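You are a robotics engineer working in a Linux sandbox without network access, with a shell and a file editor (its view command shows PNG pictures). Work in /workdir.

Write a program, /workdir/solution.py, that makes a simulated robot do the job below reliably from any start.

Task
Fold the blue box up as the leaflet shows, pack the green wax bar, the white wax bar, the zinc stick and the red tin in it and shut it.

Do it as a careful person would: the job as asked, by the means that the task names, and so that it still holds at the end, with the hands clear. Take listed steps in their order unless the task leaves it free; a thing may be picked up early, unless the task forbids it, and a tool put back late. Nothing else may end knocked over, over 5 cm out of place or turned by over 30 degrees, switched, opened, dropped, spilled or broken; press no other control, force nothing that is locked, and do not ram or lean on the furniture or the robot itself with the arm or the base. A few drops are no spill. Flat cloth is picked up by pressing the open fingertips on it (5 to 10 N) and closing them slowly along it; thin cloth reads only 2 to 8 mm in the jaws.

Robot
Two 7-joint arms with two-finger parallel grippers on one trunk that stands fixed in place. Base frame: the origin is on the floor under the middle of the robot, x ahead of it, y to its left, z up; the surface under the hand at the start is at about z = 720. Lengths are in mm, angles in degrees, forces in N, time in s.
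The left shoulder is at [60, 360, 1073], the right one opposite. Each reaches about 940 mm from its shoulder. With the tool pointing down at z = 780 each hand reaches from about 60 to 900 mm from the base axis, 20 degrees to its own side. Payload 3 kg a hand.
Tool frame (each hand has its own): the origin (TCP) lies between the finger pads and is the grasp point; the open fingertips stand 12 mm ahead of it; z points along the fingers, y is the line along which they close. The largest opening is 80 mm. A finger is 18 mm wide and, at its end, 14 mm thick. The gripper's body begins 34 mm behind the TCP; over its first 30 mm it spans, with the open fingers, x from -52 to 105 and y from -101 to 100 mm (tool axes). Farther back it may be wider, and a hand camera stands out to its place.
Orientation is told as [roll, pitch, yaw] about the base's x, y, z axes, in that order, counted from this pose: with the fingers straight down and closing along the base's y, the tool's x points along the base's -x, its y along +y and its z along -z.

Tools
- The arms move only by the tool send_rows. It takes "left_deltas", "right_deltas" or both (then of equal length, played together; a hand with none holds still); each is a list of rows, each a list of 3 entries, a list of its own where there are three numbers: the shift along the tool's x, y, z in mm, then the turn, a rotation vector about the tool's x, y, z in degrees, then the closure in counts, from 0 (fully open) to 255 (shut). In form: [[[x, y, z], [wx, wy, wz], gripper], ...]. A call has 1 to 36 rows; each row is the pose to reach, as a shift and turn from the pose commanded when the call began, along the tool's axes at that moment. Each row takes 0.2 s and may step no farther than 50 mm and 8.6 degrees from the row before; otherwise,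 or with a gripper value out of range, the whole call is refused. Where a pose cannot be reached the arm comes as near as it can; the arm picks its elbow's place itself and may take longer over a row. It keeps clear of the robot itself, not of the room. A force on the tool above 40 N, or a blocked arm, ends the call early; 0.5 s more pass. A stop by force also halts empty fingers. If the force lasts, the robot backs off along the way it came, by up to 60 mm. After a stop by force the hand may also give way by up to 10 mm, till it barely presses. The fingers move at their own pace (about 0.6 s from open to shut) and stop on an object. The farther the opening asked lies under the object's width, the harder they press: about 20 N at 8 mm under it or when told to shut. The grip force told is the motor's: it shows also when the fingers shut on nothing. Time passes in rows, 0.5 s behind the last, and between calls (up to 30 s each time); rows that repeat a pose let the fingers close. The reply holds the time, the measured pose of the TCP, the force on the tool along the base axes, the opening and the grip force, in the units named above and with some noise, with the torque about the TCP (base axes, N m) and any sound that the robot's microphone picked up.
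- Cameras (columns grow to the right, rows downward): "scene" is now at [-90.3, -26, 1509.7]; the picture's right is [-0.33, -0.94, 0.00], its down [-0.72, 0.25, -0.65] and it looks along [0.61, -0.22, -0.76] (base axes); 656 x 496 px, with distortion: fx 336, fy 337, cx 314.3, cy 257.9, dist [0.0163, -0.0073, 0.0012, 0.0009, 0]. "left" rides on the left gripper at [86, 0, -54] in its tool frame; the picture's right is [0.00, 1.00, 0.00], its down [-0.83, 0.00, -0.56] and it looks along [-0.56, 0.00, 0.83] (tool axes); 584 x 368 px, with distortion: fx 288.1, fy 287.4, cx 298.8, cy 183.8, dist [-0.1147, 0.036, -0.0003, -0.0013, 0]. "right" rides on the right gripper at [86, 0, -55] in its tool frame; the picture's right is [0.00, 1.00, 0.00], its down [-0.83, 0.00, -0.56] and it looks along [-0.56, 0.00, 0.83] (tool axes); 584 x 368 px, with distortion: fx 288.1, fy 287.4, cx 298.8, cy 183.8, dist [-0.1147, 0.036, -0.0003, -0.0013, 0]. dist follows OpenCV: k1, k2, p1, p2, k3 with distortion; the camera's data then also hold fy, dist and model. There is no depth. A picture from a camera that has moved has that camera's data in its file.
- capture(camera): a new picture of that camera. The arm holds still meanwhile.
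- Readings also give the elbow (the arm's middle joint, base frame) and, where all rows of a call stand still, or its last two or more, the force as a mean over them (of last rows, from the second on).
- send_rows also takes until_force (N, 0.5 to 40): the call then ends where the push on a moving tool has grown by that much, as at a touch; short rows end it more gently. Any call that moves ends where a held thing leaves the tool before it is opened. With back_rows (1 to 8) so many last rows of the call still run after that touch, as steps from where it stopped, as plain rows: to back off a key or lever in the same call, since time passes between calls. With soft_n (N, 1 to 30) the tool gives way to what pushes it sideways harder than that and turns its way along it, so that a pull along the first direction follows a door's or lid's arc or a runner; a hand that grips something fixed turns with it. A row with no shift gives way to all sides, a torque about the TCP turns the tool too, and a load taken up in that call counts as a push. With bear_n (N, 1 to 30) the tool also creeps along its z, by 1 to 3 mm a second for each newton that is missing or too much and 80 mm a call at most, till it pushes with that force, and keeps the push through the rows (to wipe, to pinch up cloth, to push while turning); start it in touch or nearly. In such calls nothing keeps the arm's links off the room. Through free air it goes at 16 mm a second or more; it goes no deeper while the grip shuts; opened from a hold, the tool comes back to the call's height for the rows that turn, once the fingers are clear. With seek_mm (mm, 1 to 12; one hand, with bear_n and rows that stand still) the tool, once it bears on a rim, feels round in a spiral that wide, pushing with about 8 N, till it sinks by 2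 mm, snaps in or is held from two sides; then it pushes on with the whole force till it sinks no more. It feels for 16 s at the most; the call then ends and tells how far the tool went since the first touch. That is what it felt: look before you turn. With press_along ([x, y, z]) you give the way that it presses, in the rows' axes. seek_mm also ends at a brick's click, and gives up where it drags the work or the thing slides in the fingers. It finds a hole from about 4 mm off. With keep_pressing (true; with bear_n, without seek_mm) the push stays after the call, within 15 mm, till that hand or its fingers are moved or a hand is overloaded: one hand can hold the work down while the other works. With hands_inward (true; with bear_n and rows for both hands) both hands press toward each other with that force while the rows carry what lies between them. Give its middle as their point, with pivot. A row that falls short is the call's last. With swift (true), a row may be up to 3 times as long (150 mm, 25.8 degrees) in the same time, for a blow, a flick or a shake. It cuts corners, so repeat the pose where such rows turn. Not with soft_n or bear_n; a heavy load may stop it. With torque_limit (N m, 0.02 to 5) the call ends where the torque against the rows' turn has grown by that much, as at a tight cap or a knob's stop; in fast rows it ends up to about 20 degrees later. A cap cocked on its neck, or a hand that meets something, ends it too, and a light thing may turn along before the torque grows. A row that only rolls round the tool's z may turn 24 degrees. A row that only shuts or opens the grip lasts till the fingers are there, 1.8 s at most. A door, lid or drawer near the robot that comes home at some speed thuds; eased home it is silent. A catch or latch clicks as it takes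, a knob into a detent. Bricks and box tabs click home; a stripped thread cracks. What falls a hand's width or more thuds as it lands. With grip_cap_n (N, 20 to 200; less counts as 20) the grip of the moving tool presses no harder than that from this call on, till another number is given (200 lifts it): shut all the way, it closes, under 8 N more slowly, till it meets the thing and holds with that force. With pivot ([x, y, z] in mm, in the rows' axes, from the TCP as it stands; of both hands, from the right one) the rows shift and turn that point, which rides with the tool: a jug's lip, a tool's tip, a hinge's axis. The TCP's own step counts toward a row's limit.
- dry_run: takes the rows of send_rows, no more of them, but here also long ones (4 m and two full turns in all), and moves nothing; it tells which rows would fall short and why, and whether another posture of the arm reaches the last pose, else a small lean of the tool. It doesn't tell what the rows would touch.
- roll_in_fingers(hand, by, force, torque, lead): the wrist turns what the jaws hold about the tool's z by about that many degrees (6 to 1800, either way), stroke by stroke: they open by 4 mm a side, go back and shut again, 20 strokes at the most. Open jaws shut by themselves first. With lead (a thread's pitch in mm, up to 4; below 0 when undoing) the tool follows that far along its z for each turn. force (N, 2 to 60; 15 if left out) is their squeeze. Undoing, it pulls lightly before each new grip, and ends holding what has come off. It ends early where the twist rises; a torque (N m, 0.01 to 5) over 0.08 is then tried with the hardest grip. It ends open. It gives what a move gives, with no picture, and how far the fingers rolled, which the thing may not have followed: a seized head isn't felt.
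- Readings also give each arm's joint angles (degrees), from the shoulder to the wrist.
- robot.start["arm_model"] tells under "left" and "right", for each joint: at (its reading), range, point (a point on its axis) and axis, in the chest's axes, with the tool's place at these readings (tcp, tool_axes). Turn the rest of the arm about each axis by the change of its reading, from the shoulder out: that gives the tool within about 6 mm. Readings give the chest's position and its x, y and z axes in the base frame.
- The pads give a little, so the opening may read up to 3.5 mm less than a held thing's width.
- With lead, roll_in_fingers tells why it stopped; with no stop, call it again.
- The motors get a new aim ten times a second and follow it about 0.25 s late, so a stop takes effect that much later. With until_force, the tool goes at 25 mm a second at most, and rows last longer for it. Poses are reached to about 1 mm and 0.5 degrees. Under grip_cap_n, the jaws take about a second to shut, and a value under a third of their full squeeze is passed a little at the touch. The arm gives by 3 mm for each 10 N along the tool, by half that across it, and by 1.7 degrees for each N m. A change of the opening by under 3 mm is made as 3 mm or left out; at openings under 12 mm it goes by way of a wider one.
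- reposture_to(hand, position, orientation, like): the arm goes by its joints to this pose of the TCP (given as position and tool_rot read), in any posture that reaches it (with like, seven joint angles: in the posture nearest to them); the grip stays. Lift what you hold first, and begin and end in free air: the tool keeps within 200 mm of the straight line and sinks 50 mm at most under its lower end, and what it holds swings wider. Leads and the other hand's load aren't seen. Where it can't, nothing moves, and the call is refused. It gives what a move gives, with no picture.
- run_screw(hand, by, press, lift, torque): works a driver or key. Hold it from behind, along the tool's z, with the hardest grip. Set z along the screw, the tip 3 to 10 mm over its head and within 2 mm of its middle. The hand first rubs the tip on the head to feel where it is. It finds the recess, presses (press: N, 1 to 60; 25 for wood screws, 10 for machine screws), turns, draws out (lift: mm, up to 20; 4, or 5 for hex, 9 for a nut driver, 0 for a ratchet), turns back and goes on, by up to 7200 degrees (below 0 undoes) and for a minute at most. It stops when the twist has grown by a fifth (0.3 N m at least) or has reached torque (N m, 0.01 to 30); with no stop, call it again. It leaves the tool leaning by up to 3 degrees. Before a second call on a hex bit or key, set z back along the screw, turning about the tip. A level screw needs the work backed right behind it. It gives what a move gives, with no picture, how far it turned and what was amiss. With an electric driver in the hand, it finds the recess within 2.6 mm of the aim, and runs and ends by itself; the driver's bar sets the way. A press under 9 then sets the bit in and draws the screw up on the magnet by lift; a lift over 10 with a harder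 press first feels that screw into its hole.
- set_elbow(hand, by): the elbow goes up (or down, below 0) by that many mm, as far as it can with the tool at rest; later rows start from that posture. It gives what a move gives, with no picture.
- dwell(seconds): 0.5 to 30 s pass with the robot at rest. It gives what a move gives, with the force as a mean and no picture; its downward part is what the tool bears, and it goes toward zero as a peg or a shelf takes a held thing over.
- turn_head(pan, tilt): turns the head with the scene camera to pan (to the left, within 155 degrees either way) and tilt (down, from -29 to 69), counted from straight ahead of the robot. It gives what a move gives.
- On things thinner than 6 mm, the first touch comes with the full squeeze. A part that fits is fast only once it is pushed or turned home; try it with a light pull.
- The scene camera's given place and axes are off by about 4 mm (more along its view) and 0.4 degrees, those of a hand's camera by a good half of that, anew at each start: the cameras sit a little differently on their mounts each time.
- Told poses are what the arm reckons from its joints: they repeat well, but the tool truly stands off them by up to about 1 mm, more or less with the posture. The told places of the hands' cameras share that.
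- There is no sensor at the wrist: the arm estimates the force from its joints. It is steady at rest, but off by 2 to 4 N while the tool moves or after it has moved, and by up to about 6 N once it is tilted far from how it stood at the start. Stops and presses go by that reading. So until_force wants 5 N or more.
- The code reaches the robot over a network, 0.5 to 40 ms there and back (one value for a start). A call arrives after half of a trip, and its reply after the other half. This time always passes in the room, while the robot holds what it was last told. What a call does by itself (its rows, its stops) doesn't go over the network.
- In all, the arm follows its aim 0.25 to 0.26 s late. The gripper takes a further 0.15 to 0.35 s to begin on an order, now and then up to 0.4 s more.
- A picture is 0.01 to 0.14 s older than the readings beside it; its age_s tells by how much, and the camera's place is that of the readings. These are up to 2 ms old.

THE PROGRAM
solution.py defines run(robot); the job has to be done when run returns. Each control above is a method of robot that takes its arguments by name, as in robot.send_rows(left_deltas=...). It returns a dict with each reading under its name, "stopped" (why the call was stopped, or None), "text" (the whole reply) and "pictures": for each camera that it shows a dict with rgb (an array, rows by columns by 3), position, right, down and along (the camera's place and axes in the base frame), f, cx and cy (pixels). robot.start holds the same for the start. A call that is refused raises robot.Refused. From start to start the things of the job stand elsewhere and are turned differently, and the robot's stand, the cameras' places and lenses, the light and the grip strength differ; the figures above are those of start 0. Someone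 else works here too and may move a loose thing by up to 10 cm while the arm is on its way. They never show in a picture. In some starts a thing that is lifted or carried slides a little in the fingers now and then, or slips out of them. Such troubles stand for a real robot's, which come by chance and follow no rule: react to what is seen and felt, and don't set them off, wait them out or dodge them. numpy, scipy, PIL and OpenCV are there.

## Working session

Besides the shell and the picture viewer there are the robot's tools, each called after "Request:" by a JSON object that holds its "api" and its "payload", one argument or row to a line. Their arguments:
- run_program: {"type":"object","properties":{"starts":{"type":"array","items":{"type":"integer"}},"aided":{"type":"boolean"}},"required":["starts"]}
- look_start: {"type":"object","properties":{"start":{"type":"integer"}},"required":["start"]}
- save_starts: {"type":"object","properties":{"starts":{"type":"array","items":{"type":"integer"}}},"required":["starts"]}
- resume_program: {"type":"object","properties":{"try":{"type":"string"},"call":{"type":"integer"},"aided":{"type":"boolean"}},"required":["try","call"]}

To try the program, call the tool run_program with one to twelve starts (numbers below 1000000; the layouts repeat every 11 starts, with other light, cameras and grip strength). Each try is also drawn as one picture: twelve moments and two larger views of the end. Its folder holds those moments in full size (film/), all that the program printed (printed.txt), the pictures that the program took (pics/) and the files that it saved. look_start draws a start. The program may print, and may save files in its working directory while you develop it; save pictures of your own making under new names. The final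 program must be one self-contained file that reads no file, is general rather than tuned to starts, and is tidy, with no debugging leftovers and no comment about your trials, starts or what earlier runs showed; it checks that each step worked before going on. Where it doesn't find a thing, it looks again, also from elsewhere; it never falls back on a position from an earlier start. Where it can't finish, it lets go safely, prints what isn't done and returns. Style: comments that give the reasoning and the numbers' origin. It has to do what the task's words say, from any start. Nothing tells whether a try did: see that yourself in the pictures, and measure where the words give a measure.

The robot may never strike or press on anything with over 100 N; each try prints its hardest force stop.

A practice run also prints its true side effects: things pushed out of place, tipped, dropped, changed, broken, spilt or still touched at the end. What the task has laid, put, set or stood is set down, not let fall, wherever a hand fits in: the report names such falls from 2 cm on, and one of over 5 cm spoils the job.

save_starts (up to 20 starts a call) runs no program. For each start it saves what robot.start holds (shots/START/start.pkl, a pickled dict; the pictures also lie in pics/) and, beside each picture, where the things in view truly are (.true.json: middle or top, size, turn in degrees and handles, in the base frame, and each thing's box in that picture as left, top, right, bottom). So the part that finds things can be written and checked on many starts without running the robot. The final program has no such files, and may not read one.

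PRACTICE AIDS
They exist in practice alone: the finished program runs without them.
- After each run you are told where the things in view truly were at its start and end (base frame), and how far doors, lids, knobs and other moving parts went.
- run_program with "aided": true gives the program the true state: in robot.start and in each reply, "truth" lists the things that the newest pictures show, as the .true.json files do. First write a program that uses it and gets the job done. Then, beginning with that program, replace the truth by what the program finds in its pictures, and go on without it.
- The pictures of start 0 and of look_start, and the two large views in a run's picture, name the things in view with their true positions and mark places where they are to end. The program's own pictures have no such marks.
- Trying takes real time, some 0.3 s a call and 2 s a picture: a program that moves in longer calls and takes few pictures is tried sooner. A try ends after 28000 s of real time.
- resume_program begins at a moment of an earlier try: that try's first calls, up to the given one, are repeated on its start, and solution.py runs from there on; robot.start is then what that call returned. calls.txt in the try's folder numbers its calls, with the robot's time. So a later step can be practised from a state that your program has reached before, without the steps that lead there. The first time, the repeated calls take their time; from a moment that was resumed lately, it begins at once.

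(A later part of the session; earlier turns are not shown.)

```bash
cd /workdir && cat src/6_job*
```

```text
# ---------------------------------------------------------------- the job

EYE = 340.0  # from this height the hand camera sees the whole blank, at about 1 mm a pixel


class Job:
    def __init__(self, robot):
        self.robot, self.link = robot, Link(robot)
        self.left, self.right = self.link.left, self.link.right
        self.box, self.table, self.station, self.picture = Box(), None, None, None
        self.bias = np.zeros(3)  # the right hand camera's offset on its mount, in the tool frame
        self.things = [Thing("green wax bar", (75, 48, 24), "green"),
                       Thing("white wax bar", (75, 48, 24), "white"),
                       Thing("zinc stick", (70, 27, 26), "yellow"),
                       Thing("red tin", (48, 48, 22), "red")]
        self.packed = []

    def until(self, aim, done, act, tries=4):
        """Act until a look shows that the aim is reached."""
        while not done():
            if not tries:
                raise GiveUp(f"could not get {aim}")
            tries -= 1
            log("==", aim, "t%.0f" % self.link.reply["time"])  # DEV
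            try:
                act()
            except Mishap as mishap:
                print(f"Getting {aim}: {mishap}")
                log("MISHAP", str(mishap)[:70], "|", where(mishap))  # DEV
                self.let_go()

    def let_go(self):
        """Unload, open and lift whichever hand is down."""
        for hand in (self.right, self.left):
            for _ in range(3):
                p, R = hand.pose()
                jaw = hand.read("gripper_width")
                if p[2] > TABLE + 165:
                    break
                with suppress(Mishap):
                    hand.move(p + 2 * Z, R, step=4)
                    hand.set_jaw(min(80, jaw + 12) if jaw > 1.5 else 0, grip_cap_n=200)
                    hand.rise(170)
        if self.left.p[1] < 300:
            self.left_aside()

    def left_aside(self):
        """The left hand waits higher than the leaflet stands, out of the camera's view."""
        if norm(self.left.p[:2] - [410, 330]) > 5:
            self.left.fly(np.array([410, 330, 0.0]), upright(-X), height=320)

    def left_away(self):
        """The left hand leaves the whole table to the right one."""
        if self.left.p[1] < 700:
            self.left_aside()
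            self.left.fly(np.array([200, 720, 0.0]), upright(rot(Z, 40) @ -X), height=320)

    # ------------------------------------------------------------ looking

    def overview(self, turn=0):
        """The head camera's picture with both arms out of its way."""
        self.left_away()
        aside = rot(Z, turn - 72)
        self.right.fly([*SHOULDER["right"], 0] + aside @ [440, 0, 0],
                       upright(aside @ rot(Z, 32) @ -X), height=290)
        reply = self.robot.capture(camera="scene")
        keep(reply, "scene", "scene", self)  # DEV
        return reply["pictures"]["scene"]

    def photograph(self, point, camera_side):
        """The right hand's picture from straight over that point, the fingers tipped aside."""
        R = leaning(camera_side, -22)
        p = [*point[:2], TABLE + EYE] + 22 * camera_side - R @ CAMERA
        ray = p[:2] - SHOULDER["right"]
        p[:2] = SHOULDER["right"] + ray * np.clip(norm(ray), 370, 700) / norm(ray)  # within reach
        self.right.fly(p, R, 80)
        reply = self.robot.capture(camera="right")
        keep(reply, "right", "hand", self)  # DEV
        self.picture = Picture(reply["pictures"]["right"], R @ self.bias)
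        for k in (-1, 1):  # the pale fingers could pass for the white bar
            self.picture.paint_over(p + [[x, k * y, z] for x in (-11, 11) for y, z in (
                (38, 6), (57, 6), (74, -34), (38, -34))] @ R.T)
        return self.picture

    def easier(self, point, camera_side):
        """That side or its opposite, whichever twists the right wrist less."""
        return min(camera_side, -camera_side,
                   key=lambda side: abs(self.right.twist(point, upright(side))))

    def look(self, *bent):
        """Measure the box from above. If it is not where it was, search for it."""
        box = self.box
        for attempt in range(4):
            known, middle = dict(box.state), box.at(0, 50)
            picture = self.photograph(middle, self.easier(middle, box.axes[:, 0]))
            found = box.fit(picture, bent)
            report(self, picture)  # DEV
            if found and norm(box.at(0, 50) - middle) < 30:
                return
            if not found:
                box.state = known
                box.search(Picture(self.overview()) if attempt == 2 else picture, 45)
        raise GiveUp("the box does not look as it should")

    def look_for(self, thing, trail=()):
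        """Measure a thing from straight above: where it was, along its trail, or anywhere."""
        table = (self.table.edge > 0) & (self.table.room > 10)
        for place in (thing.place, *trail, None):
            if place is None:
                if not any(thing.spot(Picture(self.overview(turn)), table) for turn in (0, -35)):
                    break
                place = thing.place
            for _ in range(2):
                side = rot(Z, bearing(place[:2] - SHOULDER["right"])) @ -Y
                picture = self.photograph(place, side)
                if not thing.spot(picture, table & (norm(GRID - place) < 150)):
                    break
                thing.measure(picture)
                report_thing(thing)  # DEV
                if norm(thing.place - place) < 35:
                    return
                place = thing.place
        raise GiveUp(f"the {thing.name} is nowhere to be seen")

    def survey(self):
        """Find everything with the head camera, and learn how the hand camera sits."""
        box = self.box
        for turn in (0, -35, 25):
            data = self.overview(turn)
            scene = Picture(data)
            hidden = hidden_by_arms(scene, self.link)
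            box.search(scene, 180)
            box.refine(scene, ["x", "y", "yaw"], (2, 2, 1, 1))
            table = Table(scene, hidden, box)
            for thing in self.things:
                thing.spot(scene, (table.edge > 0) & (table.room > 0))
            missing = [thing.name for thing in self.things if thing.place is None]
            missing += ["blue box"] * int(box.agreement(scene) < 0.55)
            if not missing:
                break
        else:
            raise GiveUp("not found: " + ", ".join(missing))
        from_head = box.at(0, 50)
        self.until("the hand camera checked", self.calibrate, self.look)
        error = box.at(0, 50) - from_head
        self.table = Table(Picture(data, error), hidden, box) if norm(error) < 20 else table
        self.table.set_apart(self.things)
        self.station = self.table.choose_station()
        log("station", self.station, "bias", self.bias, "head error", error)  # DEV

    def calibrate(self):
        """Seen with the hand turned half round, the blank shifts by twice the camera's offset.

        Its known size tells the camera's height.
        """
        box, seen = self.box, []
        middle = box.at(0, 50)
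        side = -self.easier(middle, box.axes[:, 0])
        twist = self.right.twist(middle, upright(side))
        side = rot(Z, np.clip(twist, -140, 140) - twist) @ side
        for camera_side in (side, -side):
            picture = self.photograph(middle, camera_side)
            box.refine(picture, ["x", "y", "z", "yaw"], (6, 5, 4, 3, 2, 1, 1, 1))
            seen.append(box.at(0, 50))
            box.state["z"] = 0.0
            if box.agreement(picture) < 0.7:
                return False
        true = np.array([*np.mean(seen, axis=0)[:2], TABLE])
        if norm(true - seen[1]) > 11:
            return False
        self.bias = self.right.R.T @ (true - seen[1])
        box.state["x"] += true[0] - seen[1][0]
        box.state["y"] += true[1] - seen[1][1]
        return True

    # ------------------------------------------------------------ moving things

    def carry(self, thing, goal, camera_side=None, by_ends=False):
        """Take a thing that was just measured, and set its foot down at the goal.

        It travels just high enough to pass the box's walls.
        """
        hand, width = self.right, thing.size[0 if by_ends else 1]
        x, y, _ = self.box.axes.T @ (thing.place - self.box.at(0, 0))
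        boxed = abs(x) < HALF_X and abs(y) < HALF_Y and self.box["front wall"] > 45
        start = thing.place + CARD * Z * (abs(x) < 130 and -155 < y < 266)
        ray = start[:2] - SHOULDER["right"]
        jaw = min(80, width + (8 if boxed else 22))
        rims = np.vstack([other.place + other.rim(other.yaw)
                          for other in self.things if other is not thing])
        # Taken by its ends, the stick is set so close to the back wall that the hand has to
        # lean away from the lid.
        lean = -15 if by_ends else 0
        last = -45 if camera_side is None else hand.twist(goal, upright(camera_side))

        def cost(R):
            fingers = [start + k * (jaw / 2 + 8) * R[:, 1] for k in (-1, 1)]
            clear = min(norm(rims - finger).min() for finger in fingers)
            twist = hand.twist(start, R)
            across_reach = abs(R[:2, 1] @ ray) / norm(ray) * short_of(760, norm(ray))
            return (abs(twist - last) + 50 * short_of(clear, 16) + 50 * short_of(145, abs(twist))
                    + 20 * across_reach)

        yaws = range(0, 360, 15) if thing.round else thing.yaw + 90 * by_ends + np.array([0, 180])
        R = min((upright(rot(Z, yaw) @ X) for yaw in yaws), key=cost)
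        first = hand.twist(start, R)
        if camera_side is None:
            last = np.clip(first, -100, 100)
            # Beyond its upright reach the hand leans toward its shoulder.
            lean = 25 * ramp(norm(ray), 750, 810) * -np.sign(R[:2, 0] @ ray)
        R = leaning(R[:, 0], lean)
        grip = 16 * Z - 7 * R[:, 2]  # the fingertips stay 11 mm over the thing's foot
        hand.fly(start + grip, R, jaw, height=170)
        hand.move(start + grip + 30 * Z)
        if hand.lower_to(start + grip) > 4:
            raise Mishap(f"the fingers met something beside the {thing.name}")
        hand.move(None, None, width - 10, hold=6, grip_cap_n=20)
        held = hand.read("gripper_width")
        log("grip", held, hand.read("gripper_force"))  # DEV
        if abs(held + 1.5 - width) > 4:
            raise Mishap(f"the jaws did not get the {thing.name}")

        way = self.table.choose_way(thing.place, np.array([*goal[:2], TABLE]))
        x, y, _ = ((way - self.box.at(0, 0)) @ self.box.axes).T
        past_lid = self.box["back wall"] > 10 and ((abs(x) < 210) & (y > 60)).any()
        height = 165 if past_lid else 49 if self.box["left side"] + self.box["right side"] > 20 else 36
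        swing = last + bearing(goal[:2] - SHOULDER["right"]) - first - bearing(ray)
        turns = [rot(Z, k * swing) for k in np.linspace(0, 1, len(way))]
        poses = [(p + turn @ grip + height * Z, turn @ R) for p, turn in zip(way, turns)]
        try:
            hand.move(*poses[0], step=12, holding=True)
            hand.path(poses[1:], step=25, turn=6, hold=1, holding=True)
            if hand.read("gripper_width") < held - 4:
                raise Mishap(f"the {thing.name} slipped out of the fingers")
            # A touch well above the goal means that something lies under it.
            short = hand.lower_to(goal + turns[-1] @ grip)
            log("set", thing.name, "short %.1f" % short, hand.read("gripper_width"))  # DEV
            if short > 12:
                hand.path(poses[::-1], step=25, turn=6, holding=True)
                raise Mishap(f"there is no room for the {thing.name} where it should go")
        except Mishap:
            if hand.read("gripper_width") > held - 4:
                hand.lower_to(np.array([*hand.p[:2], TABLE + grip[2]]))
            raise
        finally:
            thing.place = np.array([*hand.pose()[0][:2], TABLE])
            thing.trail = way[::-4]
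        thing.yaw += swing
        hand.move(None, None, held + 6, hold=3)
        hand.move(hand.p + 30 * Z, step=10)
        hand.rise(170)

    def clear_way(self, route):
        """Set the things that are still to be packed aside, where they are not in the way."""
        loose = [thing for thing in self.things if thing not in self.packed]
        for thing in loose:
            def parking():
                return self.table.choose_parking(thing, [t for t in loose if t is not thing], route)

            def parked():
                self.left_away()
                self.look_for(thing, thing.trail)
                return parking() is None

            if parking() is not None:
                self.until(f"the {thing.name} out of the way", parked,
                           lambda: self.carry(thing, parking()))

    def box_pose(self):
        return np.array([self.box["x"], self.box["y"], self.box["yaw"]])

    def tow(self):
        """Slide the box toward its station, by a side wall or, while it is flat, by its slots."""
        hand, box = self.right, self.box
        route = self.table.choose_route(self.box_pose(), self.station)
        self.clear_way(route)
        flat, middle, ey = box["right side"] < 70, box.at(0, 0), box.axes[:, 1]
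        spot = box.at(0, -62, CARD) if flat else box.at(HALF_X, 0, 44)  # above what is packed
        swings = route[:, 2] - box["yaw"]
        swings += flat * np.clip(swings, -3, 3)  # the fingers' play in the slots
        frames = [(np.array([x, y, TABLE]), rot(Z, swing)) for (x, y, _), swing in zip(route, swings)]
        side = min(ey, -ey, key=lambda side: max(
            abs(hand.twist(origin + turn @ (spot - middle), upright(turn @ side)))
            for origin, turn in frames))
        if flat:
            hand.hold_down(spot, side, 22 * side @ ey, 76, 13, height=170)
        else:
            hand.fly(spot, upright(side), 30, height=170)
            hand.move(spot + 25 * Z)
            hand.lower_to(spot)
            hand.move(None, None, 0, hold=5, grip_cap_n=20)
        way = [(origin + turn @ (hand.p - middle), turn @ hand.R) for origin, turn in frames]
        try:
            hand.path(way, step=12, turn=4, hold=1)
        finally:
            reached = np.argmin([norm(p - hand.pose()[0]) for p, _ in way])
            box.state.update(zip(("x", "y", "yaw"), route[reached]))
        note(hand, "towed")  # DEV
        hand.set_jaw(max(hand.jaw, 30))
        hand.rise(130)

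    def settle(self):
        """Make sure, from the newest look, that the box is at its station and nothing is near it."""
        def stationed():
            off = self.box_pose() - self.station
            return norm(off[:2]) < 18 and abs(wrap(off[2])) < 7

        def tow_and_look():
            try:
                self.tow()
            except Mishap:
                self.let_go()
            self.look()

        def strayed(thing):
            known = thing.place, thing.yaw
            if thing.spot(self.picture, near, 0.27) and norm(thing.place - known[0]) > 25:
                return True
            thing.place, thing.yaw = known
            return False

        x, y, _ = np.moveaxis((GRID - self.box.at(0, 0)) @ self.box.axes, -1, 0)
        near = (abs(x) < 200) & (abs(y - 60) < 280) & (self.table.room > 25) & (self.table.edge > 0)
        if [thing for thing in self.things if thing not in self.packed and strayed(thing)]:
            self.clear_way(self.table.choose_route(self.box_pose(), self.station))
        self.until("the box to where both arms reach it", stationed, tow_and_look, tries=6)

    # ------------------------------------------------------------ the leaflet's steps

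    def fold(self, aim, names, along, final, enough, hold):
        """Bend those panels to the final angle, until they rest at no less than enough.

        The right hand works that far along their creases; the left one pins the blank at hold.
        """
        box, started = self.box, set()  # from above, a started panel looks much like a flat one

        def camera_side(name):
            if PANELS[name].out[0]:
                return box.axes[:, 1]  # away from the left hand
            return self.easier(box.at(*PANELS[name].hinge), box.axes[:, 0])

        def done():
            self.left_aside()
            self.look(*names, *EARS * names[0].endswith("side"))
            return min(box[name] for name in names) >= enough

        def act():
            self.settle()
            for name in [name for name in names if box[name] < 42 and name not in started]:
                for _ in range(2):
                    held = start_fold(self.right, box, name, along, camera_side(name))
                    started.add(name)
                    self.look(*names)
                    if held:
                        break
            self.left_aside()
            ey = box.axes[:, 1]
            self.right.fly(box.at(0, 200), upright(camera_side(names[0])), 0, height=130)
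            self.left.hold_down(box.at(0, hold, CARD), -ey, 15 if hold < -50 else 5, 80, 27)
            for name in names:
                if box[name] < enough:
                    push_over(self.right, box, name, along, camera_side(name), final)
                    started.discard(name)
            self.right.move(self.right.p + 60 * ey)

        self.until(aim, done, act)

    def raise_sides(self):
        self.clear_way(self.table.choose_route(self.box_pose(), self.station))
        self.fold("the sides upright", ["left side", "right side"], 45 * Y, 152, 85, -100)

    def fold_ears(self, end):
        box, names = self.box, [f"{side} {end} ear" for side in SIDES]

        def done():
            self.left_aside()
            self.look(*names)
            return min(box[name] for name in names) >= 78

        def act():
            self.settle()
            self.left_aside()
            if end == "front":
                self.right.hold_down(box.at(0, 135, CARD), box.axes[:, 1], 15, 80, 22)
            else:
                self.hold_front_wall()
            for side, name in zip(SIDES, names):
                if box[name] < 78:
                    fold_ear(self.left if end == "front" else self.right, box, side, end)

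        self.until(f"the {end} ears folded in", done, act)

    def hold_front_wall(self, lean=36):
        """The left hand pins the tray by its doubled front wall, leaning out of the other's way.

        The fingertips hold on the wall's outer edge, but would slide off its inner one.
        """
        box, ey = self.box, self.box.axes[:, 1]
        self.right.fly(box.at(0, 170), upright(box.axes[:, 0]), height=200)
        top = box.at(0, -HALF_Y - WALL * cos(box["front wall"]), WALL + CARD)
        self.left.hold_down(top + 1.5 * ey, -ey, lean, 80)
        note(self.left, "wall top")  # DEV

    def lock_front_wall(self):
        box, pressed = self.box, False

        def standing():
            return box["front wall"] > 80 and box["inner wall"] > 80

        def done():
            self.left_aside()
            self.look("front wall")
            return standing() and pressed

        def act():
            nonlocal pressed
            pressed = False
            self.settle()
            self.left_aside()
            if standing():  # a push on the wall's top clicks the tabs home
                self.hold_front_wall(lean=0)
                pressed = True
            elif box["inner wall"] < 15:
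                # The wall top is too narrow to stay flat, so the bend centres on its middle.
                self.right.fly(box.at(0, 200), upright(box.axes[:, 1]), height=130)
                start_fold(self.left, box, "inner wall", 0 * X, box.axes[:, 0], 5)
            else:
                roll_front_wall(self.left, self.right, box)

        self.until("the front wall rolled over and locked", done, act, tries=8)

    def fold_lid(self):
        """Wings and flap are creased against the table, before the back wall lifts them off it."""
        box = self.box
        self.fold("the wings folded", ["left lid wing", "right lid wing"], 55 * Y, 158, 89, 0)
        self.fold("the flap folded", ["lid flap"], 0 * X, 102, 50, 0)

        def done():
            self.left_aside()
            self.look("back wall")
            return box["back wall"] > 27

        def act():
            self.settle()
            self.left_aside()
            self.hold_front_wall()
            raise_back_wall(self.right, box)

        self.until("the back wall raised", done, act)

    def pack(self):
        """The bars lie along the sides, the stick along the back, the tin between the bars."""
        box = self.box
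        green, white, stick, tin = self.things
        self.left_away()

        def put(thing, x, y, camera_side, by_ends=False):
            def done():
                self.look()
                self.look_for(thing, thing.trail)
                askew = wrap(2 * (thing.yaw - box["yaw"] - 90 * (not by_ends))) / 2
                return norm(thing.place - box.at(x, y)) < 6 and (thing.round or abs(askew) < 7)

            def act():
                self.carry(thing, box.at(x, y, CARD), box.axes @ camera_side, by_ends)

            self.until(f"the {thing.name} packed", done, act, tries=5)
            self.packed.append(thing)

        def parted():
            self.look()
            for bar in (green, white):
                self.look_for(bar)
            return (white.place - green.place) @ box.axes[:, 0] > 103

        def part_bars():
            hand, gap = self.right, (green.place + white.place) / 2 + 27 * Z
            hand.fly(gap, upright(box.axes[:, 1]), 0, height=170)
            hand.move(gap + 25 * Z)
            if hand.lower_to(gap) > 4:
                raise Mishap("the fingers did not get between the wax bars")
            hand.path([(None, None, jaw) for jaw in (8, 14, 20, 26, 33)], hold=2)
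            hand.set_jaw(20)
            hand.rise(170)

        # The fingers need room beside the bars, so these are pushed apart afterwards.
        put(green, -42, -11, Y)
        put(white, 42, -11, Y)
        self.until("the wax bars pushed apart", parted, part_bars)
        lane = ((green.place + white.place) / 2 - box.at(0, 0)) @ box.axes[:, 0]
        put(stick, 0, 46, Y, by_ends=True)
        put(tin, lane, -11, X)

    def shut(self):
        box = self.box

        def done():
            self.left_aside()
            self.look("back wall")
            return box["back wall"] + box["lid"] > 173

        def act():
            self.settle()
            self.left_aside()
            shut_lid(self.right, self.left, box)

        self.until("the lid shut", done, act)

    def steps(self):
        return [("find the box and the things", self.survey),
                ("raise the sides", self.raise_sides),
                ("fold the front ears in", lambda: self.fold_ears("front")),
                ("roll the front wall over", self.lock_front_wall),
                ("fold the back ears in", lambda: self.fold_ears("back")),
                ("fold the wings, the flap and the back wall", self.fold_lid),
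                ("pack the four things", self.pack),
                ("shut the lid", self.shut)]


def run(robot):
    robot = spy(robot)  # DEV
    job = Job(robot)
    steps = job.steps()
    steps = resume(job, steps)  # DEV
    try:
        while steps:
            checkpoint(job, steps)  # DEV
            steps[0][1]()
            steps.pop(0)
        print("The box is folded, packed and shut.")
    except (GiveUp, Mishap, robot.Refused) as trouble:
        print(f"Stopped: {trouble}. Not done: " + "; ".join(name for name, _ in steps) + ".")
        log(traceback.format_exc())  # DEV
    try:
        job.let_go()
    except (Mishap, robot.Refused) as trouble:
        print(f"The hands could not be moved clear: {trouble}")
```

```bash
cd /workdir && cat src/3_vision* src/4_plan*
```

```text
# ---------------------------------------------------------------- pictures

class Picture:
    """A camera picture with its colours scaled so that the grey table reads 1, 1, 1."""

    def __init__(self, data, bias=0.0):
        self.data = data
        self.eye = np.array(data["position"], float) + bias
        self.axes = np.array([data["right"], data["down"], data["along"]], float)
        rgb = np.asarray(data["rgb"], np.float32) + 4
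        grey = (rgb.min(2) > 0.72 * rgb.max(2)) & (rgb.mean(2) > 85) & (rgb.mean(2) < 225)
        self.rgb = rgb / (np.median(rgb[grey], axis=0) if grey.any() else 150)
        red, green, blue = self.shares()
        # The card's blue share tops its red share by 0.3; teal cloth has as much green as blue.
        self.blue = ramp(blue - red, 0.05, 0.21) * ramp(blue - green, 0.02, 0.05)

    def shares(self):
        return np.moveaxis(self.rgb / self.rgb.sum(2, keepdims=True), 2, 0)

    def project(self, points):
        d = (points - self.eye) @ self.axes.T
        x, y = np.moveaxis(np.clip(d[..., :2] / np.maximum(d[..., 2:], 1), -2, 2), -1, 0)
        k1, k2, p1, p2, k3 = self.data["dist"]
        r2 = x * x + y * y
        k = 1 + r2 * (k1 + r2 * (k2 + r2 * k3))
        u = x * k + 2 * p1 * x * y + p2 * (r2 + 2 * x * x)
        v = y * k + p1 * (r2 + 2 * y * y) + 2 * p2 * x * y
        return np.stack([self.data["f"] * u + self.data["cx"],
                         self.data["fy"] * v + self.data["cy"]], axis=-1)

    def paint_over(self, points):
        """Give what those points enclose the table's grey."""
        cv2.fillConvexPoly(self.rgb, cv2.convexHull(np.int32(self.project(points))), (0.9,) * 3)

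    def sample(self, image, points):
        """The image's values where those points show, and 0 outside the picture."""
        u, v = np.moveaxis(self.project(points), -1, 0)
        return map_coordinates(image.astype(np.float32, copy=False), [v, u], order=1)


def ramp(value, low, high):
    return np.clip((value - low) / (high - low), 0, 1)


# Maps of the table top cover all that lies in front of the robot.
CELL, CORNER = 3.0, np.array([150.0, -1150.0])
GRID = np.stack(np.meshgrid(np.arange(CORNER[0], 1650, CELL), np.arange(CORNER[1], 750, CELL),
                            [TABLE], indexing="ij"), axis=-1)[:, :, 0]


def stamp(polygons, shape, corner):
    """A map that is 1 inside those convex polygons."""
    image = np.zeros(shape, np.float32)
    for polygon in polygons:
        cells = (polygon[:, :2] - corner)[:, ::-1] / CELL
        cv2.fillConvexPoly(image, np.round(16 * cells).astype(np.int32), 1, shift=4)
    return image


def best_match(evidence, template_at, yaws, region=1):
    """The score, x, y and yaw at which a turned template suits a map best."""
    found = []
    for yaw in yaws:
        score = cv2.filter2D(evidence, -1, template_at(yaw), borderType=cv2.BORDER_CONSTANT)
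        score *= region
        cell = np.unravel_index(score.argmax(), score.shape)
        found.append((score[cell], *GRID[cell][:2], float(yaw)))
    return max(found)


# ---------------------------------------------------------------- the box

CARD = 3.0  # the creases lie at half of this thickness
HALF_X, HALF_Y, WALL, LID = 91.5, 69.0, 39.0, 128.0


class Panel:
    """A panel of the flat blank: its outline runs along its crease and out from it."""

    def __init__(self, parent, hinge, out, outline, along=X):
        self.parent, self.hinge, self.out = parent, np.array([*hinge, CARD / 2]), out
        self.width = max(w for _, w in outline)
        self.outline = np.array([self.hinge + s * along + w * out for s, w in outline])


def even(*half):
    return [*half, *((-s, w) for s, w in reversed(half))]


# The blank as measured in pictures of it lying flat.
SIDES = {"left": -1, "right": 1}
PANELS = {
    "floor": Panel(None, (0, -HALF_Y), Y, even((HALF_X, 0), (HALF_X, 2 * HALF_Y))),
    "front wall": Panel("floor", (0, -HALF_Y), -Y, even((92.5, 0), (92.5, WALL))),
    "wall top": Panel("front wall", (0, -108), -Y, even((89, 0), (89, 7))),
    "inner wall": Panel("wall top", (0, -115), -Y, even((89, 0), (86.5, 37))),
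    "back wall": Panel("floor", (0, HALF_Y), Y, even((92.5, 0), (92.5, WALL))),
    "lid": Panel("back wall", (0, 108), Y, even((87, 0), (87, LID))),
    "lid flap": Panel("lid", (0, 236), Y, even((82, 0), (70, 30))),
}
for _side, _x in SIDES.items():
    PANELS[f"{_side} side"] = Panel("floor", (_x * HALF_X, 0), _x * X,
                                    even((66.5, 0), (66.5, WALL)), Y)
    PANELS[f"{_side} tab"] = Panel("inner wall", (_x * 50, -152), -Y, even((18, 0), (18, 3)))
    PANELS[f"{_side} lid wing"] = Panel("lid", (_x * 87, 108), _x * X, [
        (5, 0), (9, 10), (18, 19), (41, 31), (110, 31), (121, 0)], Y)
    for _end, _y, _w in (("front", -1, 50), ("back", 1, 46)):
        PANELS[f"{_side} {_end} ear"] = Panel(f"{_side} side", (_x * HALF_X, _y * 66.5), _y * Y, [
            (3.5, 0), (3.5, _w), (25, _w), (37.5, _w - 15), (37.5, 0)], _x * X)

# Creases that bend together, with the shapes they pass through from flat to finished.
SHAPES = {
    "front wall": (("front wall", "wall top", "inner wall"),
                   [(0, 0, 0), (0, 1, 8), (0, 3, 19), (12, 8, 28), (28, 18, 38), (42, 35, 45),
                    (54, 52, 55), (68, 62, 62), (89, 85, 96)]),
    "back wall": (("back wall", "lid"),
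                  [*((k, 0) for k in range(0, 54, 3)), *((54, k) for k in range(0, 57, 3)),
                   *((k, k + 3) for k in range(54, 90, 2))]),
}
EARS = [name for name in PANELS if name.endswith("ear")]


class Box:
    """What is known of the box: x, y, z, yaw and the angle of each crease."""

    def __init__(self):
        self.state = dict.fromkeys(["x", "y", "z", "yaw", *PANELS], 0.0)

    def __getitem__(self, name):
        return self.state[name]

    @property
    def axes(self):
        return rot(Z, self["yaw"])

    def at(self, x, y, z=0.0):
        """A point of the box frame in the base frame."""
        return [self["x"], self["y"], TABLE + self["z"]] + self.axes @ [x, y, z]

    def sheets(self):
        """Each panel's outline and normal in the base frame."""
        frames = {None: (self.axes, self.at(0, 0))}
        for name, panel in PANELS.items():
            R, origin = frames[panel.parent]
            bend = rot([panel.out[1], -panel.out[0], 0], self[name])
            R, origin = frames[name] = R @ bend, origin + R @ (panel.hinge - bend @ panel.hinge)
            yield origin + panel.outline @ R.T, R[:, 2]

    def render(self, picture):
        """Where the picture should be blue: on the card's faces, but not on its cut edges."""
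        fine, (rows, columns), layers = 3, picture.blue.shape, []
        for name, (outline, normal) in zip(PANELS, self.sheets()):
            half = normal * CARD / 2 * np.sign(normal @ (picture.eye - outline[0]))
            pixels = picture.project(np.vstack([outline + half, outline - half]))
            pixels = np.round(16 * ((pixels + 0.5) * fine - 0.5)).astype(np.int32)
            level = round((outline[:, 2].mean() - TABLE - self["z"]) / 18)
            rim = 255 if name in ("front wall", "wall top", "back wall", "lid") else 0  # creases
            layers += [(level, rim, cv2.convexHull(pixels)), (level, 255, pixels[:len(outline)])]
        image = np.zeros((rows * fine, columns * fine), np.uint8)
        for _, shade, pixels in sorted(layers, key=lambda layer: layer[:2]):
            cv2.fillConvexPoly(image, pixels, shade, shift=4)
        return cv2.resize(image, (columns, rows), interpolation=cv2.INTER_AREA) / np.float32(255)

    def render_with(self, picture, name, value):
        kept, self.state[name] = self[name], value
        image = self.render(picture)
        self.state[name] = kept
        return image

    def search(self, picture, spread):
        """Find the box anywhere in the picture, turned by up to that much from its last yaw."""
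        plan = [outline - self.at(0, 0) for outline, _ in self.sheets()]

        def template(turn):
            return stamp([p @ rot(Z, turn).T for p in plan], (191, 191), -95 * CELL)

        evidence = picture.sample(1.6 * picture.blue - 0.6, GRID + CARD * Z)
        _, x, y, turn = best_match(evidence, template, np.arange(-spread, spread + 1, 5))
        self.state.update(x=x, y=y, yaw=self["yaw"] + turn)

    def scan(self, pictures, name):
        """Try a crease in every shape it can rest in; tell which pixels that can change."""
        least = -44.0 if name in EARS else -6.0  # bending a side far in splays its ears
        names, shapes = SHAPES.get(name, ([name], np.arange(least, 112, 2)[:, None]))
        misfits, images = [], []
        for shape in shapes:
            self.state.update(zip(names, shape))
            drawn = [self.render(picture) for picture in pictures]
            misfits.append(sum(np.square(d - p.blue).sum() for d, p in zip(drawn, pictures)))
            images.append(drawn[0])
        self.state.update(zip(names, shapes[np.argmin(misfits)]))
        return cv2.dilate(np.ptp(images, axis=0), np.ones((15, 15))) > 0.5

    def refine(self, picture, names, blurs, trusted=True):
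        """Gauss-Newton on the blurred edges; those that a hand hides show no edge to pull at."""
        for blur in blurs:
            def soft(image):
                return cv2.GaussianBlur(image, (0, 0), blur)

            seen, drawn = soft(picture.blue), soft(self.render(picture))
            near = (seen > 0.04) & (seen < 0.96) & trusted
            miss = (seen - drawn)[near]
            weight = np.clip(1 - (miss / 0.8) ** 2, 0, 1)
            slope = np.array([
                soft(self.render_with(picture, name, self[name] + 0.7)
                     - self.render_with(picture, name, self[name] - 0.7))[near] / 1.4
                for name in names]) * weight
            damping = 0.02 * np.eye(len(names))
            for name, change in zip(names, np.linalg.solve(slope @ slope.T + damping,
                                                           slope @ (miss * weight))):
                self.state[name] += np.clip(change, -3 * blur, 3 * blur)

    def fit(self, picture, bent):
        """Fit pose and angles, and tell whether that came off; bent creases may be anywhere."""
        unsure = np.any([self.scan([picture], name) for name in bent], axis=0)
        self.refine(picture, ["x", "y", "yaw"], (8, 8, 6, 4, 3, 2, 2), ~unsure)
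        for name in bent:
            self.scan([picture], name)
        # Panels that stand inside the outline show too little to be followed all the time.
        loose = [name for name in PANELS if name in bent or abs(self[name]) > 10
                 and not name.endswith(("ear", "top", "inner wall"))]
        self.refine(picture, ["x", "y", "yaw", *loose], (2, 1.5, 1, 1))
        return self.agreement(picture) > 0.62  # the shut lid's print hides a quarter

    def agreement(self, picture):
        """The share of the expected edges that show within 2 pixels."""
        def edges(image, size):
            return cv2.morphologyEx(np.uint8(image > 0.5), cv2.MORPH_GRADIENT, np.ones((size, size)))

        drawn = edges(self.render(picture), 2)
        return (drawn & edges(picture.blue, 5)).sum() / max(drawn.sum(), 200)


# ---------------------------------------------------------------- the four things

class Thing:
    """A thing to pack: its size, its colour, and where it was seen last."""

    def __init__(self, name, size, colour):
        self.name, self.size, self.colour = name, np.array(size, float), colour
        self.round = size[0] == size[1]
        self.radius = size[0] / 2 if self.round else norm(self.size[:2]) / 2
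        self.place, self.yaw = None, 0.0
        self.trail = ()  # where it was carried last, in case it fell on the way

    def rim(self, yaw, grow=0.0):
        """Points around the top, counted from its middle and pushed out by that much."""
        angles = np.arange(0, 360, 4)
        rays = np.stack([cos(angles), sin(angles), 0 * angles], axis=1)
        if not self.round:
            rays /= abs(rays).max(axis=1, keepdims=True)
        return rays * (self.size / 2 + grow) @ rot(Z, yaw).T

    def own_colour(self, picture):
        red, green, blue = picture.shares()
        if self.colour == "green":
            return ramp(green - np.maximum(red, blue), 0.015, 0.05)
        if self.colour == "yellow":  # the wooden floor is redder
            return ramp(green - blue, 0.07, 0.15) * ramp(abs(red - green - 0.07), 0.1, 0.06)
        if self.colour == "red":  # the wooden floor is yellower
            return ramp(red - green, 0.1, 0.22) * ramp(green - blue, 0.1, 0.07)
        # White is what is lighter than the table within 100 mm of it.
        light = picture.rgb.min(2)
        window = 2 * min(int(100 * picture.data["f"] / (picture.eye[2] - TABLE)), 100) + 1
        grey = np.float32((light > 0.8 * picture.rgb.max(2)) & (light < 1.4))
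        wide = (2 * window,) * 2  # where colour hides the table, the grey farther out stands in
        ground = np.where(grey, light, cv2.blur(light * grey, wide) / cv2.blur(grey + 1e-3, wide))
        ground = cv2.medianBlur(np.uint8(np.clip(100 * ground, 85, 255)), window)
        return ramp(100 * light / ground, 1.08, 1.25) * ramp(green - blue, 0.05, 0.03)

    def spot(self, picture, region, least=0.17):
        """Look for it in that region of the table; tell whether it is there."""
        def template(yaw):
            # Twice the weight on the surround keeps a corner of something larger from scoring.
            top, gap, outer = (stamp([self.rim(yaw, grow)], (51, 51), -25 * CELL)
                               for grow in (0, 9, 18))
            return top / top.sum() - 2 * (outer - gap) / (outer - gap).sum()

        evidence = picture.sample(self.own_colour(picture), GRID + 0.6 * self.size[2] * Z)
        score, x, y, yaw = best_match(evidence, template, [0] if self.round else range(0, 180, 15),
                                      region)
        self.score = score  # DEV
        # Print covers up to two thirds of a top.
        if score > least:
            self.place, self.yaw = np.array([x, y, TABLE]), yaw
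        return score > least

    def measure(self, picture):
        """Fit the outline of the top's coloured part in a picture from close above.

        A carton has a wavy navy band along one edge, which hardly shows against the
        box. It is a little greener, and that helps to tell which edge it lies along.
        """
        red, green, blue = picture.shares()
        top = ramp(red - blue, 0.03, 0.2) if self.round else self.own_colour(picture)
        navy = picture.blue * ramp(green - 0.6 * red - 0.4 * blue, 0, 0.025)
        band = np.linspace([-0.45, -0.4, 0], [0.45, -0.4, 0], 60) * self.size

        def mean(image, points, pose):
            middle = np.array([*pose[:2], TABLE + self.size[2]])
            return picture.sample(image, middle + points @ rot(Z, pose[2]).T).mean(axis=-1)

        def fitted(pose):
            for spread in (8, 3):
                grows = spread * np.array([-1, -0.6, -0.2, 0.2, 0.6, 1])
                rims = np.array([self.rim(0, grow) for grow in grows])
                if not self.round:
                    wave = self.size[1] * (0.04 * cos(500 * rims[..., 0] / self.size[0]) - 0.27)
                    rims[..., 1] = np.maximum(rims[..., 1], wave - grows[:, None])
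                found = minimize(lambda pose: np.sign(grows) @ mean(top, rims, pose), pose,
                                 method="Nelder-Mead", options={
                                     "initial_simplex": pose + spread / 2 * np.eye(4, 3),
                                     "xatol": 0.1, "fatol": 1})
                pose = found.x
            return found.fun - 0.5 * mean(navy, band, pose), *pose

        fits = sorted(fitted(np.array([*self.place[:2], self.yaw + turn])) for turn in (0, 180))
        self.margin = fits[1][0] - fits[0][0]  # DEV
        _, x, y, self.yaw = fits[0]
        self.place = np.array([x, y, TABLE])


# ---------------------------------------------------------------- room on the table

def hidden_by_arms(picture, link):
    """The cells that the arms may hide, each link taken as 120 mm in radius."""
    rays = GRID - picture.eye
    rays /= norm(rays)[..., None]
    hidden = np.zeros(GRID.shape[:2], bool)
    for hand in (link.left, link.right):
        shoulder, elbow, tool = [*SHOULDER[hand.name], 1073], hand.read("elbow"), hand.pose()[0]
        for point in (*np.linspace(shoulder, elbow, 5), *np.linspace(elbow, tool + 300 * Z, 6),
                      *np.linspace(tool + 300 * Z, tool, 5)):
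            sight = point - picture.eye
            hidden |= rays @ sight > np.sqrt(max(0, sight @ sight - 120 ** 2))
    return hidden


def depth_in(region):
    """A map of how far each cell lies inside that region; negative outside."""
    return CELL * (distance_transform_edt(region) - distance_transform_edt(~region))


def cores(region, radius):
    """The parts of a region that a disc of that radius fits in."""
    return depth_in(depth_in(region) > radius) > -radius


def lookup(chart, points):
    cells = (np.asarray(points)[..., :2] - CORNER) / CELL
    return map_coordinates(chart, np.moveaxis(cells, -1, 0), order=1, mode="nearest")


def placed(points, poses):
    """Box-frame points (x, y) as they lie for each box pose (x, y, yaw)."""
    x, y, yaw = np.moveaxis(np.asarray(poses, float)[..., None], -2, 0)
    u, v = np.transpose(points)
    return np.stack([x + u * cos(yaw) - v * sin(yaw), y + u * sin(yaw) + v * cos(yaw)], axis=-1)


def lattice(*ranges):
    axes = np.meshgrid(*(np.arange(low, high + 1.0, step) for low, high, step in ranges))
    return np.stack(axes, axis=-1).reshape(-1, len(ranges))


def short_of(value, wanted):
    return np.maximum(0, wanted - value)


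BLANK = np.vstack([lattice((-130, 130, 20), (-116, 220, 24)),
                   lattice((-85, 85, 17), (-155, 266, 21))])


class Table:
    """Maps of the distance to the table's edge and to all that must stay untouched."""

    def __init__(self, picture, hidden, box):
        rgb = cv2.GaussianBlur(picture.rgb, (0, 0), 1)
        light = np.log(rgb.mean(2))
        grey = (picture.sample(rgb.min(2) / rgb.max(2), GRID) > 0.86) & ~hidden
        step = picture.sample(cv2.morphologyEx(light, cv2.MORPH_GRADIENT, np.ones((3, 3))), GRID)
        light = picture.sample(light, GRID)
        # Bare table is grey and evenly lit, and it comes in large patches.
        patches = label(cores(grey & (abs(light) < 0.5) & (step < 0.045), 9))[0]
        sizes = np.bincount(patches.ravel(), minlength=2)[1:]
        bare = np.isin(patches, 1 + np.flatnonzero(sizes > 0.12 * sizes.max()))
        if bare.sum() * CELL ** 2 < 400 ** 2:
            raise Mishap("the table does not show")
        # It goes on into the shadows at the foot of things.
        gap, nearest = distance_transform_edt(~bare, return_indices=True)
        bare |= grey & (gap * CELL < 30) & (light < light[tuple(nearest)] + 0.03)
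        floor = (picture.sample(rgb[..., 0] / rgb[..., 2], GRID) > 1.4) & ~hidden
        self.edge = self.rectangle(GRID[bare][::7], GRID[floor][::7])
        on_blank = depth_in(stamp([p for p, _ in box.sheets()], bare.shape, CORNER) > 0) > -12
        self.clutter = (self.edge > 15) & ~bare & ~hidden & ~on_blank
        # For now only what is far larger than the things; the 25 gives it back its corners.
        self.room = depth_in(~cores(self.clutter, 70)) - 25
        self.clutter &= (patches == 0) | (self.room < 0)

    @staticmethod
    def rectangle(inner, outer):
        """The depth in the rectangle about the inner points that takes in fewest outer ones."""
        def depth(points, yaw):
            axes = rot(Z, yaw)[:, :2]
            low, high = np.percentile(inner @ axes, [0.1, 99.9], axis=0)
            return np.minimum(points @ axes - low, high - points @ axes).min(-1)

        yaw = min(np.arange(-45, 45, 0.5), key=lambda yaw: (depth(outer, yaw) > -15).sum())
        return depth(GRID, yaw)

    def set_apart(self, things):
        """Once the things are found, all other clutter counts as an obstacle."""
        for thing in things:
            self.clutter &= (norm(GRID - thing.place) > thing.radius + 30) | (self.room < -35)
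        self.room = depth_in(~cores(self.clutter, 18))

    def choose_station(self):
        """The box pose (x, y, yaw) at which both arms can work on it.

        The lid points to the robot's right. The left hand must reach the far front
        corner upright (some 780 mm from its shoulder), and the right hand cannot work
        nearer than 280 mm to its own. Beside the far side wall, the hand needs 185 mm.
        """
        poses = lattice((400, 660, 5), (-280, -130, 10), (176, 194, 3))
        hands = np.vstack([lattice((-150, 0, 30), (-230, -40, 19)),
                           lattice((-185, 0, 37), (-40, 300, 20))])
        far = norm(placed([(-110, -105), (-66, -49)], poses) - SHOULDER["left"]).max(1)
        near = norm(placed([(100, 175), (135, 95), (130, 35)], poses) - SHOULDER["right"]).min(1)
        room = lookup(self.room, placed(hands, poses)).min(1)
        edge = lookup(self.edge, placed([(92, -110), (92, 236)], poses)).min(1)
        cost = (short_of(755, far) ** 2 + short_of(near, 310) ** 2 + short_of(room, 20) ** 2
                + short_of(edge, 25) ** 2 + 0.3 * norm(poses - [540, -205, 191]))
        return poses[cost.argmin()]

    def choose_route(self, start, station):
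        """Box poses from start to station, by way of the halfway pose that keeps clearest."""
        end = np.array([*station[:2], start[2] + wrap(station[2] - start[2])])
        halfway = (start + end) / 2 + lattice((-80, 80, 20), (-160, 80, 20), (-40, 40, 20))
        routes = np.concatenate([np.linspace(start, halfway, 10),
                                 np.linspace(halfway, end, 10)[1:]]).swapaxes(0, 1)
        room = lookup(self.room, placed(BLANK, routes)).min(2)
        edge = lookup(self.edge, placed([(0, -20), (0, 150)], routes)).min(2)
        cost = (short_of(room, 35) ** 2 + short_of(edge, 70) ** 2).sum(1)
        return routes[(cost + (np.diff(routes, axis=1) ** 2).sum((1, 2)) / 100).argmin()]

    def choose_parking(self, thing, others, route):
        """A place for that thing, out of the way of the box, the hands and the others.

        It should lie before the box's front, so that it can be carried in low, not
        over the lid. The fingers need a lane there to roll the front wall up.
        None means that it lies well where it is.
        """
        spots = np.vstack([thing.place, GRID[::3, ::3][self.edge[::3, ::3] > 20]])
        x, y, _ = ((spots - [*route[-1][:2], TABLE]) @ rot(Z, route[-1][2])).T
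        used = np.vstack([placed(BLANK, route).reshape(-1, 2),
                          placed(lattice((-160, 160, 20), (-125, 295, 20)), route[-1]),
                          placed(lattice((-15, 15, 15), (-270, -150, 20)), route[-1])])
        lacks = [short_of(KDTree(used).query(spots[:, :2])[0], thing.radius + 25),
                 short_of(lookup(self.edge, spots), thing.radius + 15),
                 short_of(lookup(self.room, spots), 90),
                 short_of(735, norm(spots[:, :2] - SHOULDER["right"])),
                 *(short_of(norm(spots - other.place), other.radius + 65) for other in others)]
        cost = np.square(lacks).sum(0) + 900 * (y > -60)
        if np.sqrt(cost[0]) < np.sqrt(cost.min()) + 12:
            return None
        return spots[(cost + 0.1 * np.hypot(x, y)).argmin()]

    def choose_way(self, start, end):
        """Points to carry a thing along: over the table and wide of the obstacles."""
        halfway = (start + end) / 2 + lattice((-150, 150, 25), (-50, 50, 50), (0, 0, 1))
        ways = np.concatenate([np.linspace(start, halfway, 7),
                               np.linspace(halfway, end, 7)[1:]]).swapaxes(0, 1)
        cost = (short_of(lookup(self.room, ways), 75) ** 2
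                + short_of(lookup(self.edge, ways), 35) ** 2).sum(1)
        return ways[(cost + 20 * norm(np.diff(ways, axis=1)).sum(1)).argmin()]
```

```bash
cd /workdir && cat dev/build.py && cat dev/w.sh dev/v.sh && ls dev && ls runs | tail -5
```

```text
"""build.py final | build.py [stop=N] [from=RUN:CALL] [extra=file]"""
import sys,glob,base64,py_compile,os
os.chdir('/workdir'); o=dict(a.split('=') for a in sys.argv[1:] if '=' in a)
s=''.join(open(f).read() for f in sorted(glob.glob('src/[0-9]*.py')))
if 'final' in sys.argv: s=''.join(l for l in s.splitlines(True) if not l.rstrip().endswith('# DEV'))
else:
    st=None
    if 'from' in o:
        r,c=o['from'].split(':'); d=glob.glob('runs/%s*'%r)[0]; st=[base64.b64encode(open(d+'/'+f,'rb').read()) for f in('c%03d.pkl'%int(c),'table.z')]; print(d)
    s+=open('dev/dbg.py').read()+'STOP=%s\nSTATE=%r\n'%(o.get('stop',0),st)+(open(o['extra']).read() if 'extra' in o else '')
open('solution.py','w').write(s); py_compile.compile('solution.py',doraise=True); print(len(s.splitlines()),'lines')
#!/bin/bash
/workdir/dev/v.sh $1 '^grip\|^set\|push\(1[0-9][0-9]\|[2489][0-9]\) \|^green\|^white\|^zinc\|^red\|a[01].[0-9][0-9] | $\|force changed\|out of the way\|packed\|^#####\|^station\| ear [0-9]\|^\['"${2:+\\|$2}" 130
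#!/bin/bash
# v.sh RUN [grep -v pattern] [width]
d=$(ls -d /workdir/runs/${1:-}*/ | tail -1); cut -c1-${3:-150} $d/log.txt | sed '/^Traceback/,/^$/{/Error\|GiveUp\|Mishap:/!d}' | tr -s ' ' | grep -v "${2:-^$}"
base.py
build.py
calls.py
cam.py
chain.py
dbg.py
ed.py
frc.py
geo.py
keep
kin.py
last.sh
lid.py
lid_sweep.py
mk.sh
old5.py
old6.py
prim.py
roll.py
s2.sh
sheet.py
short.sh
sol_080.py
sol_081.py
t_fit.py
t_plan.py
t_port.py
t_scene.py
t_thing.py
two.py
v.sh
w.sh
x_shut.py
x_tow.py
078_start7
079_start2
080_start2
081_start0
082_start0
```

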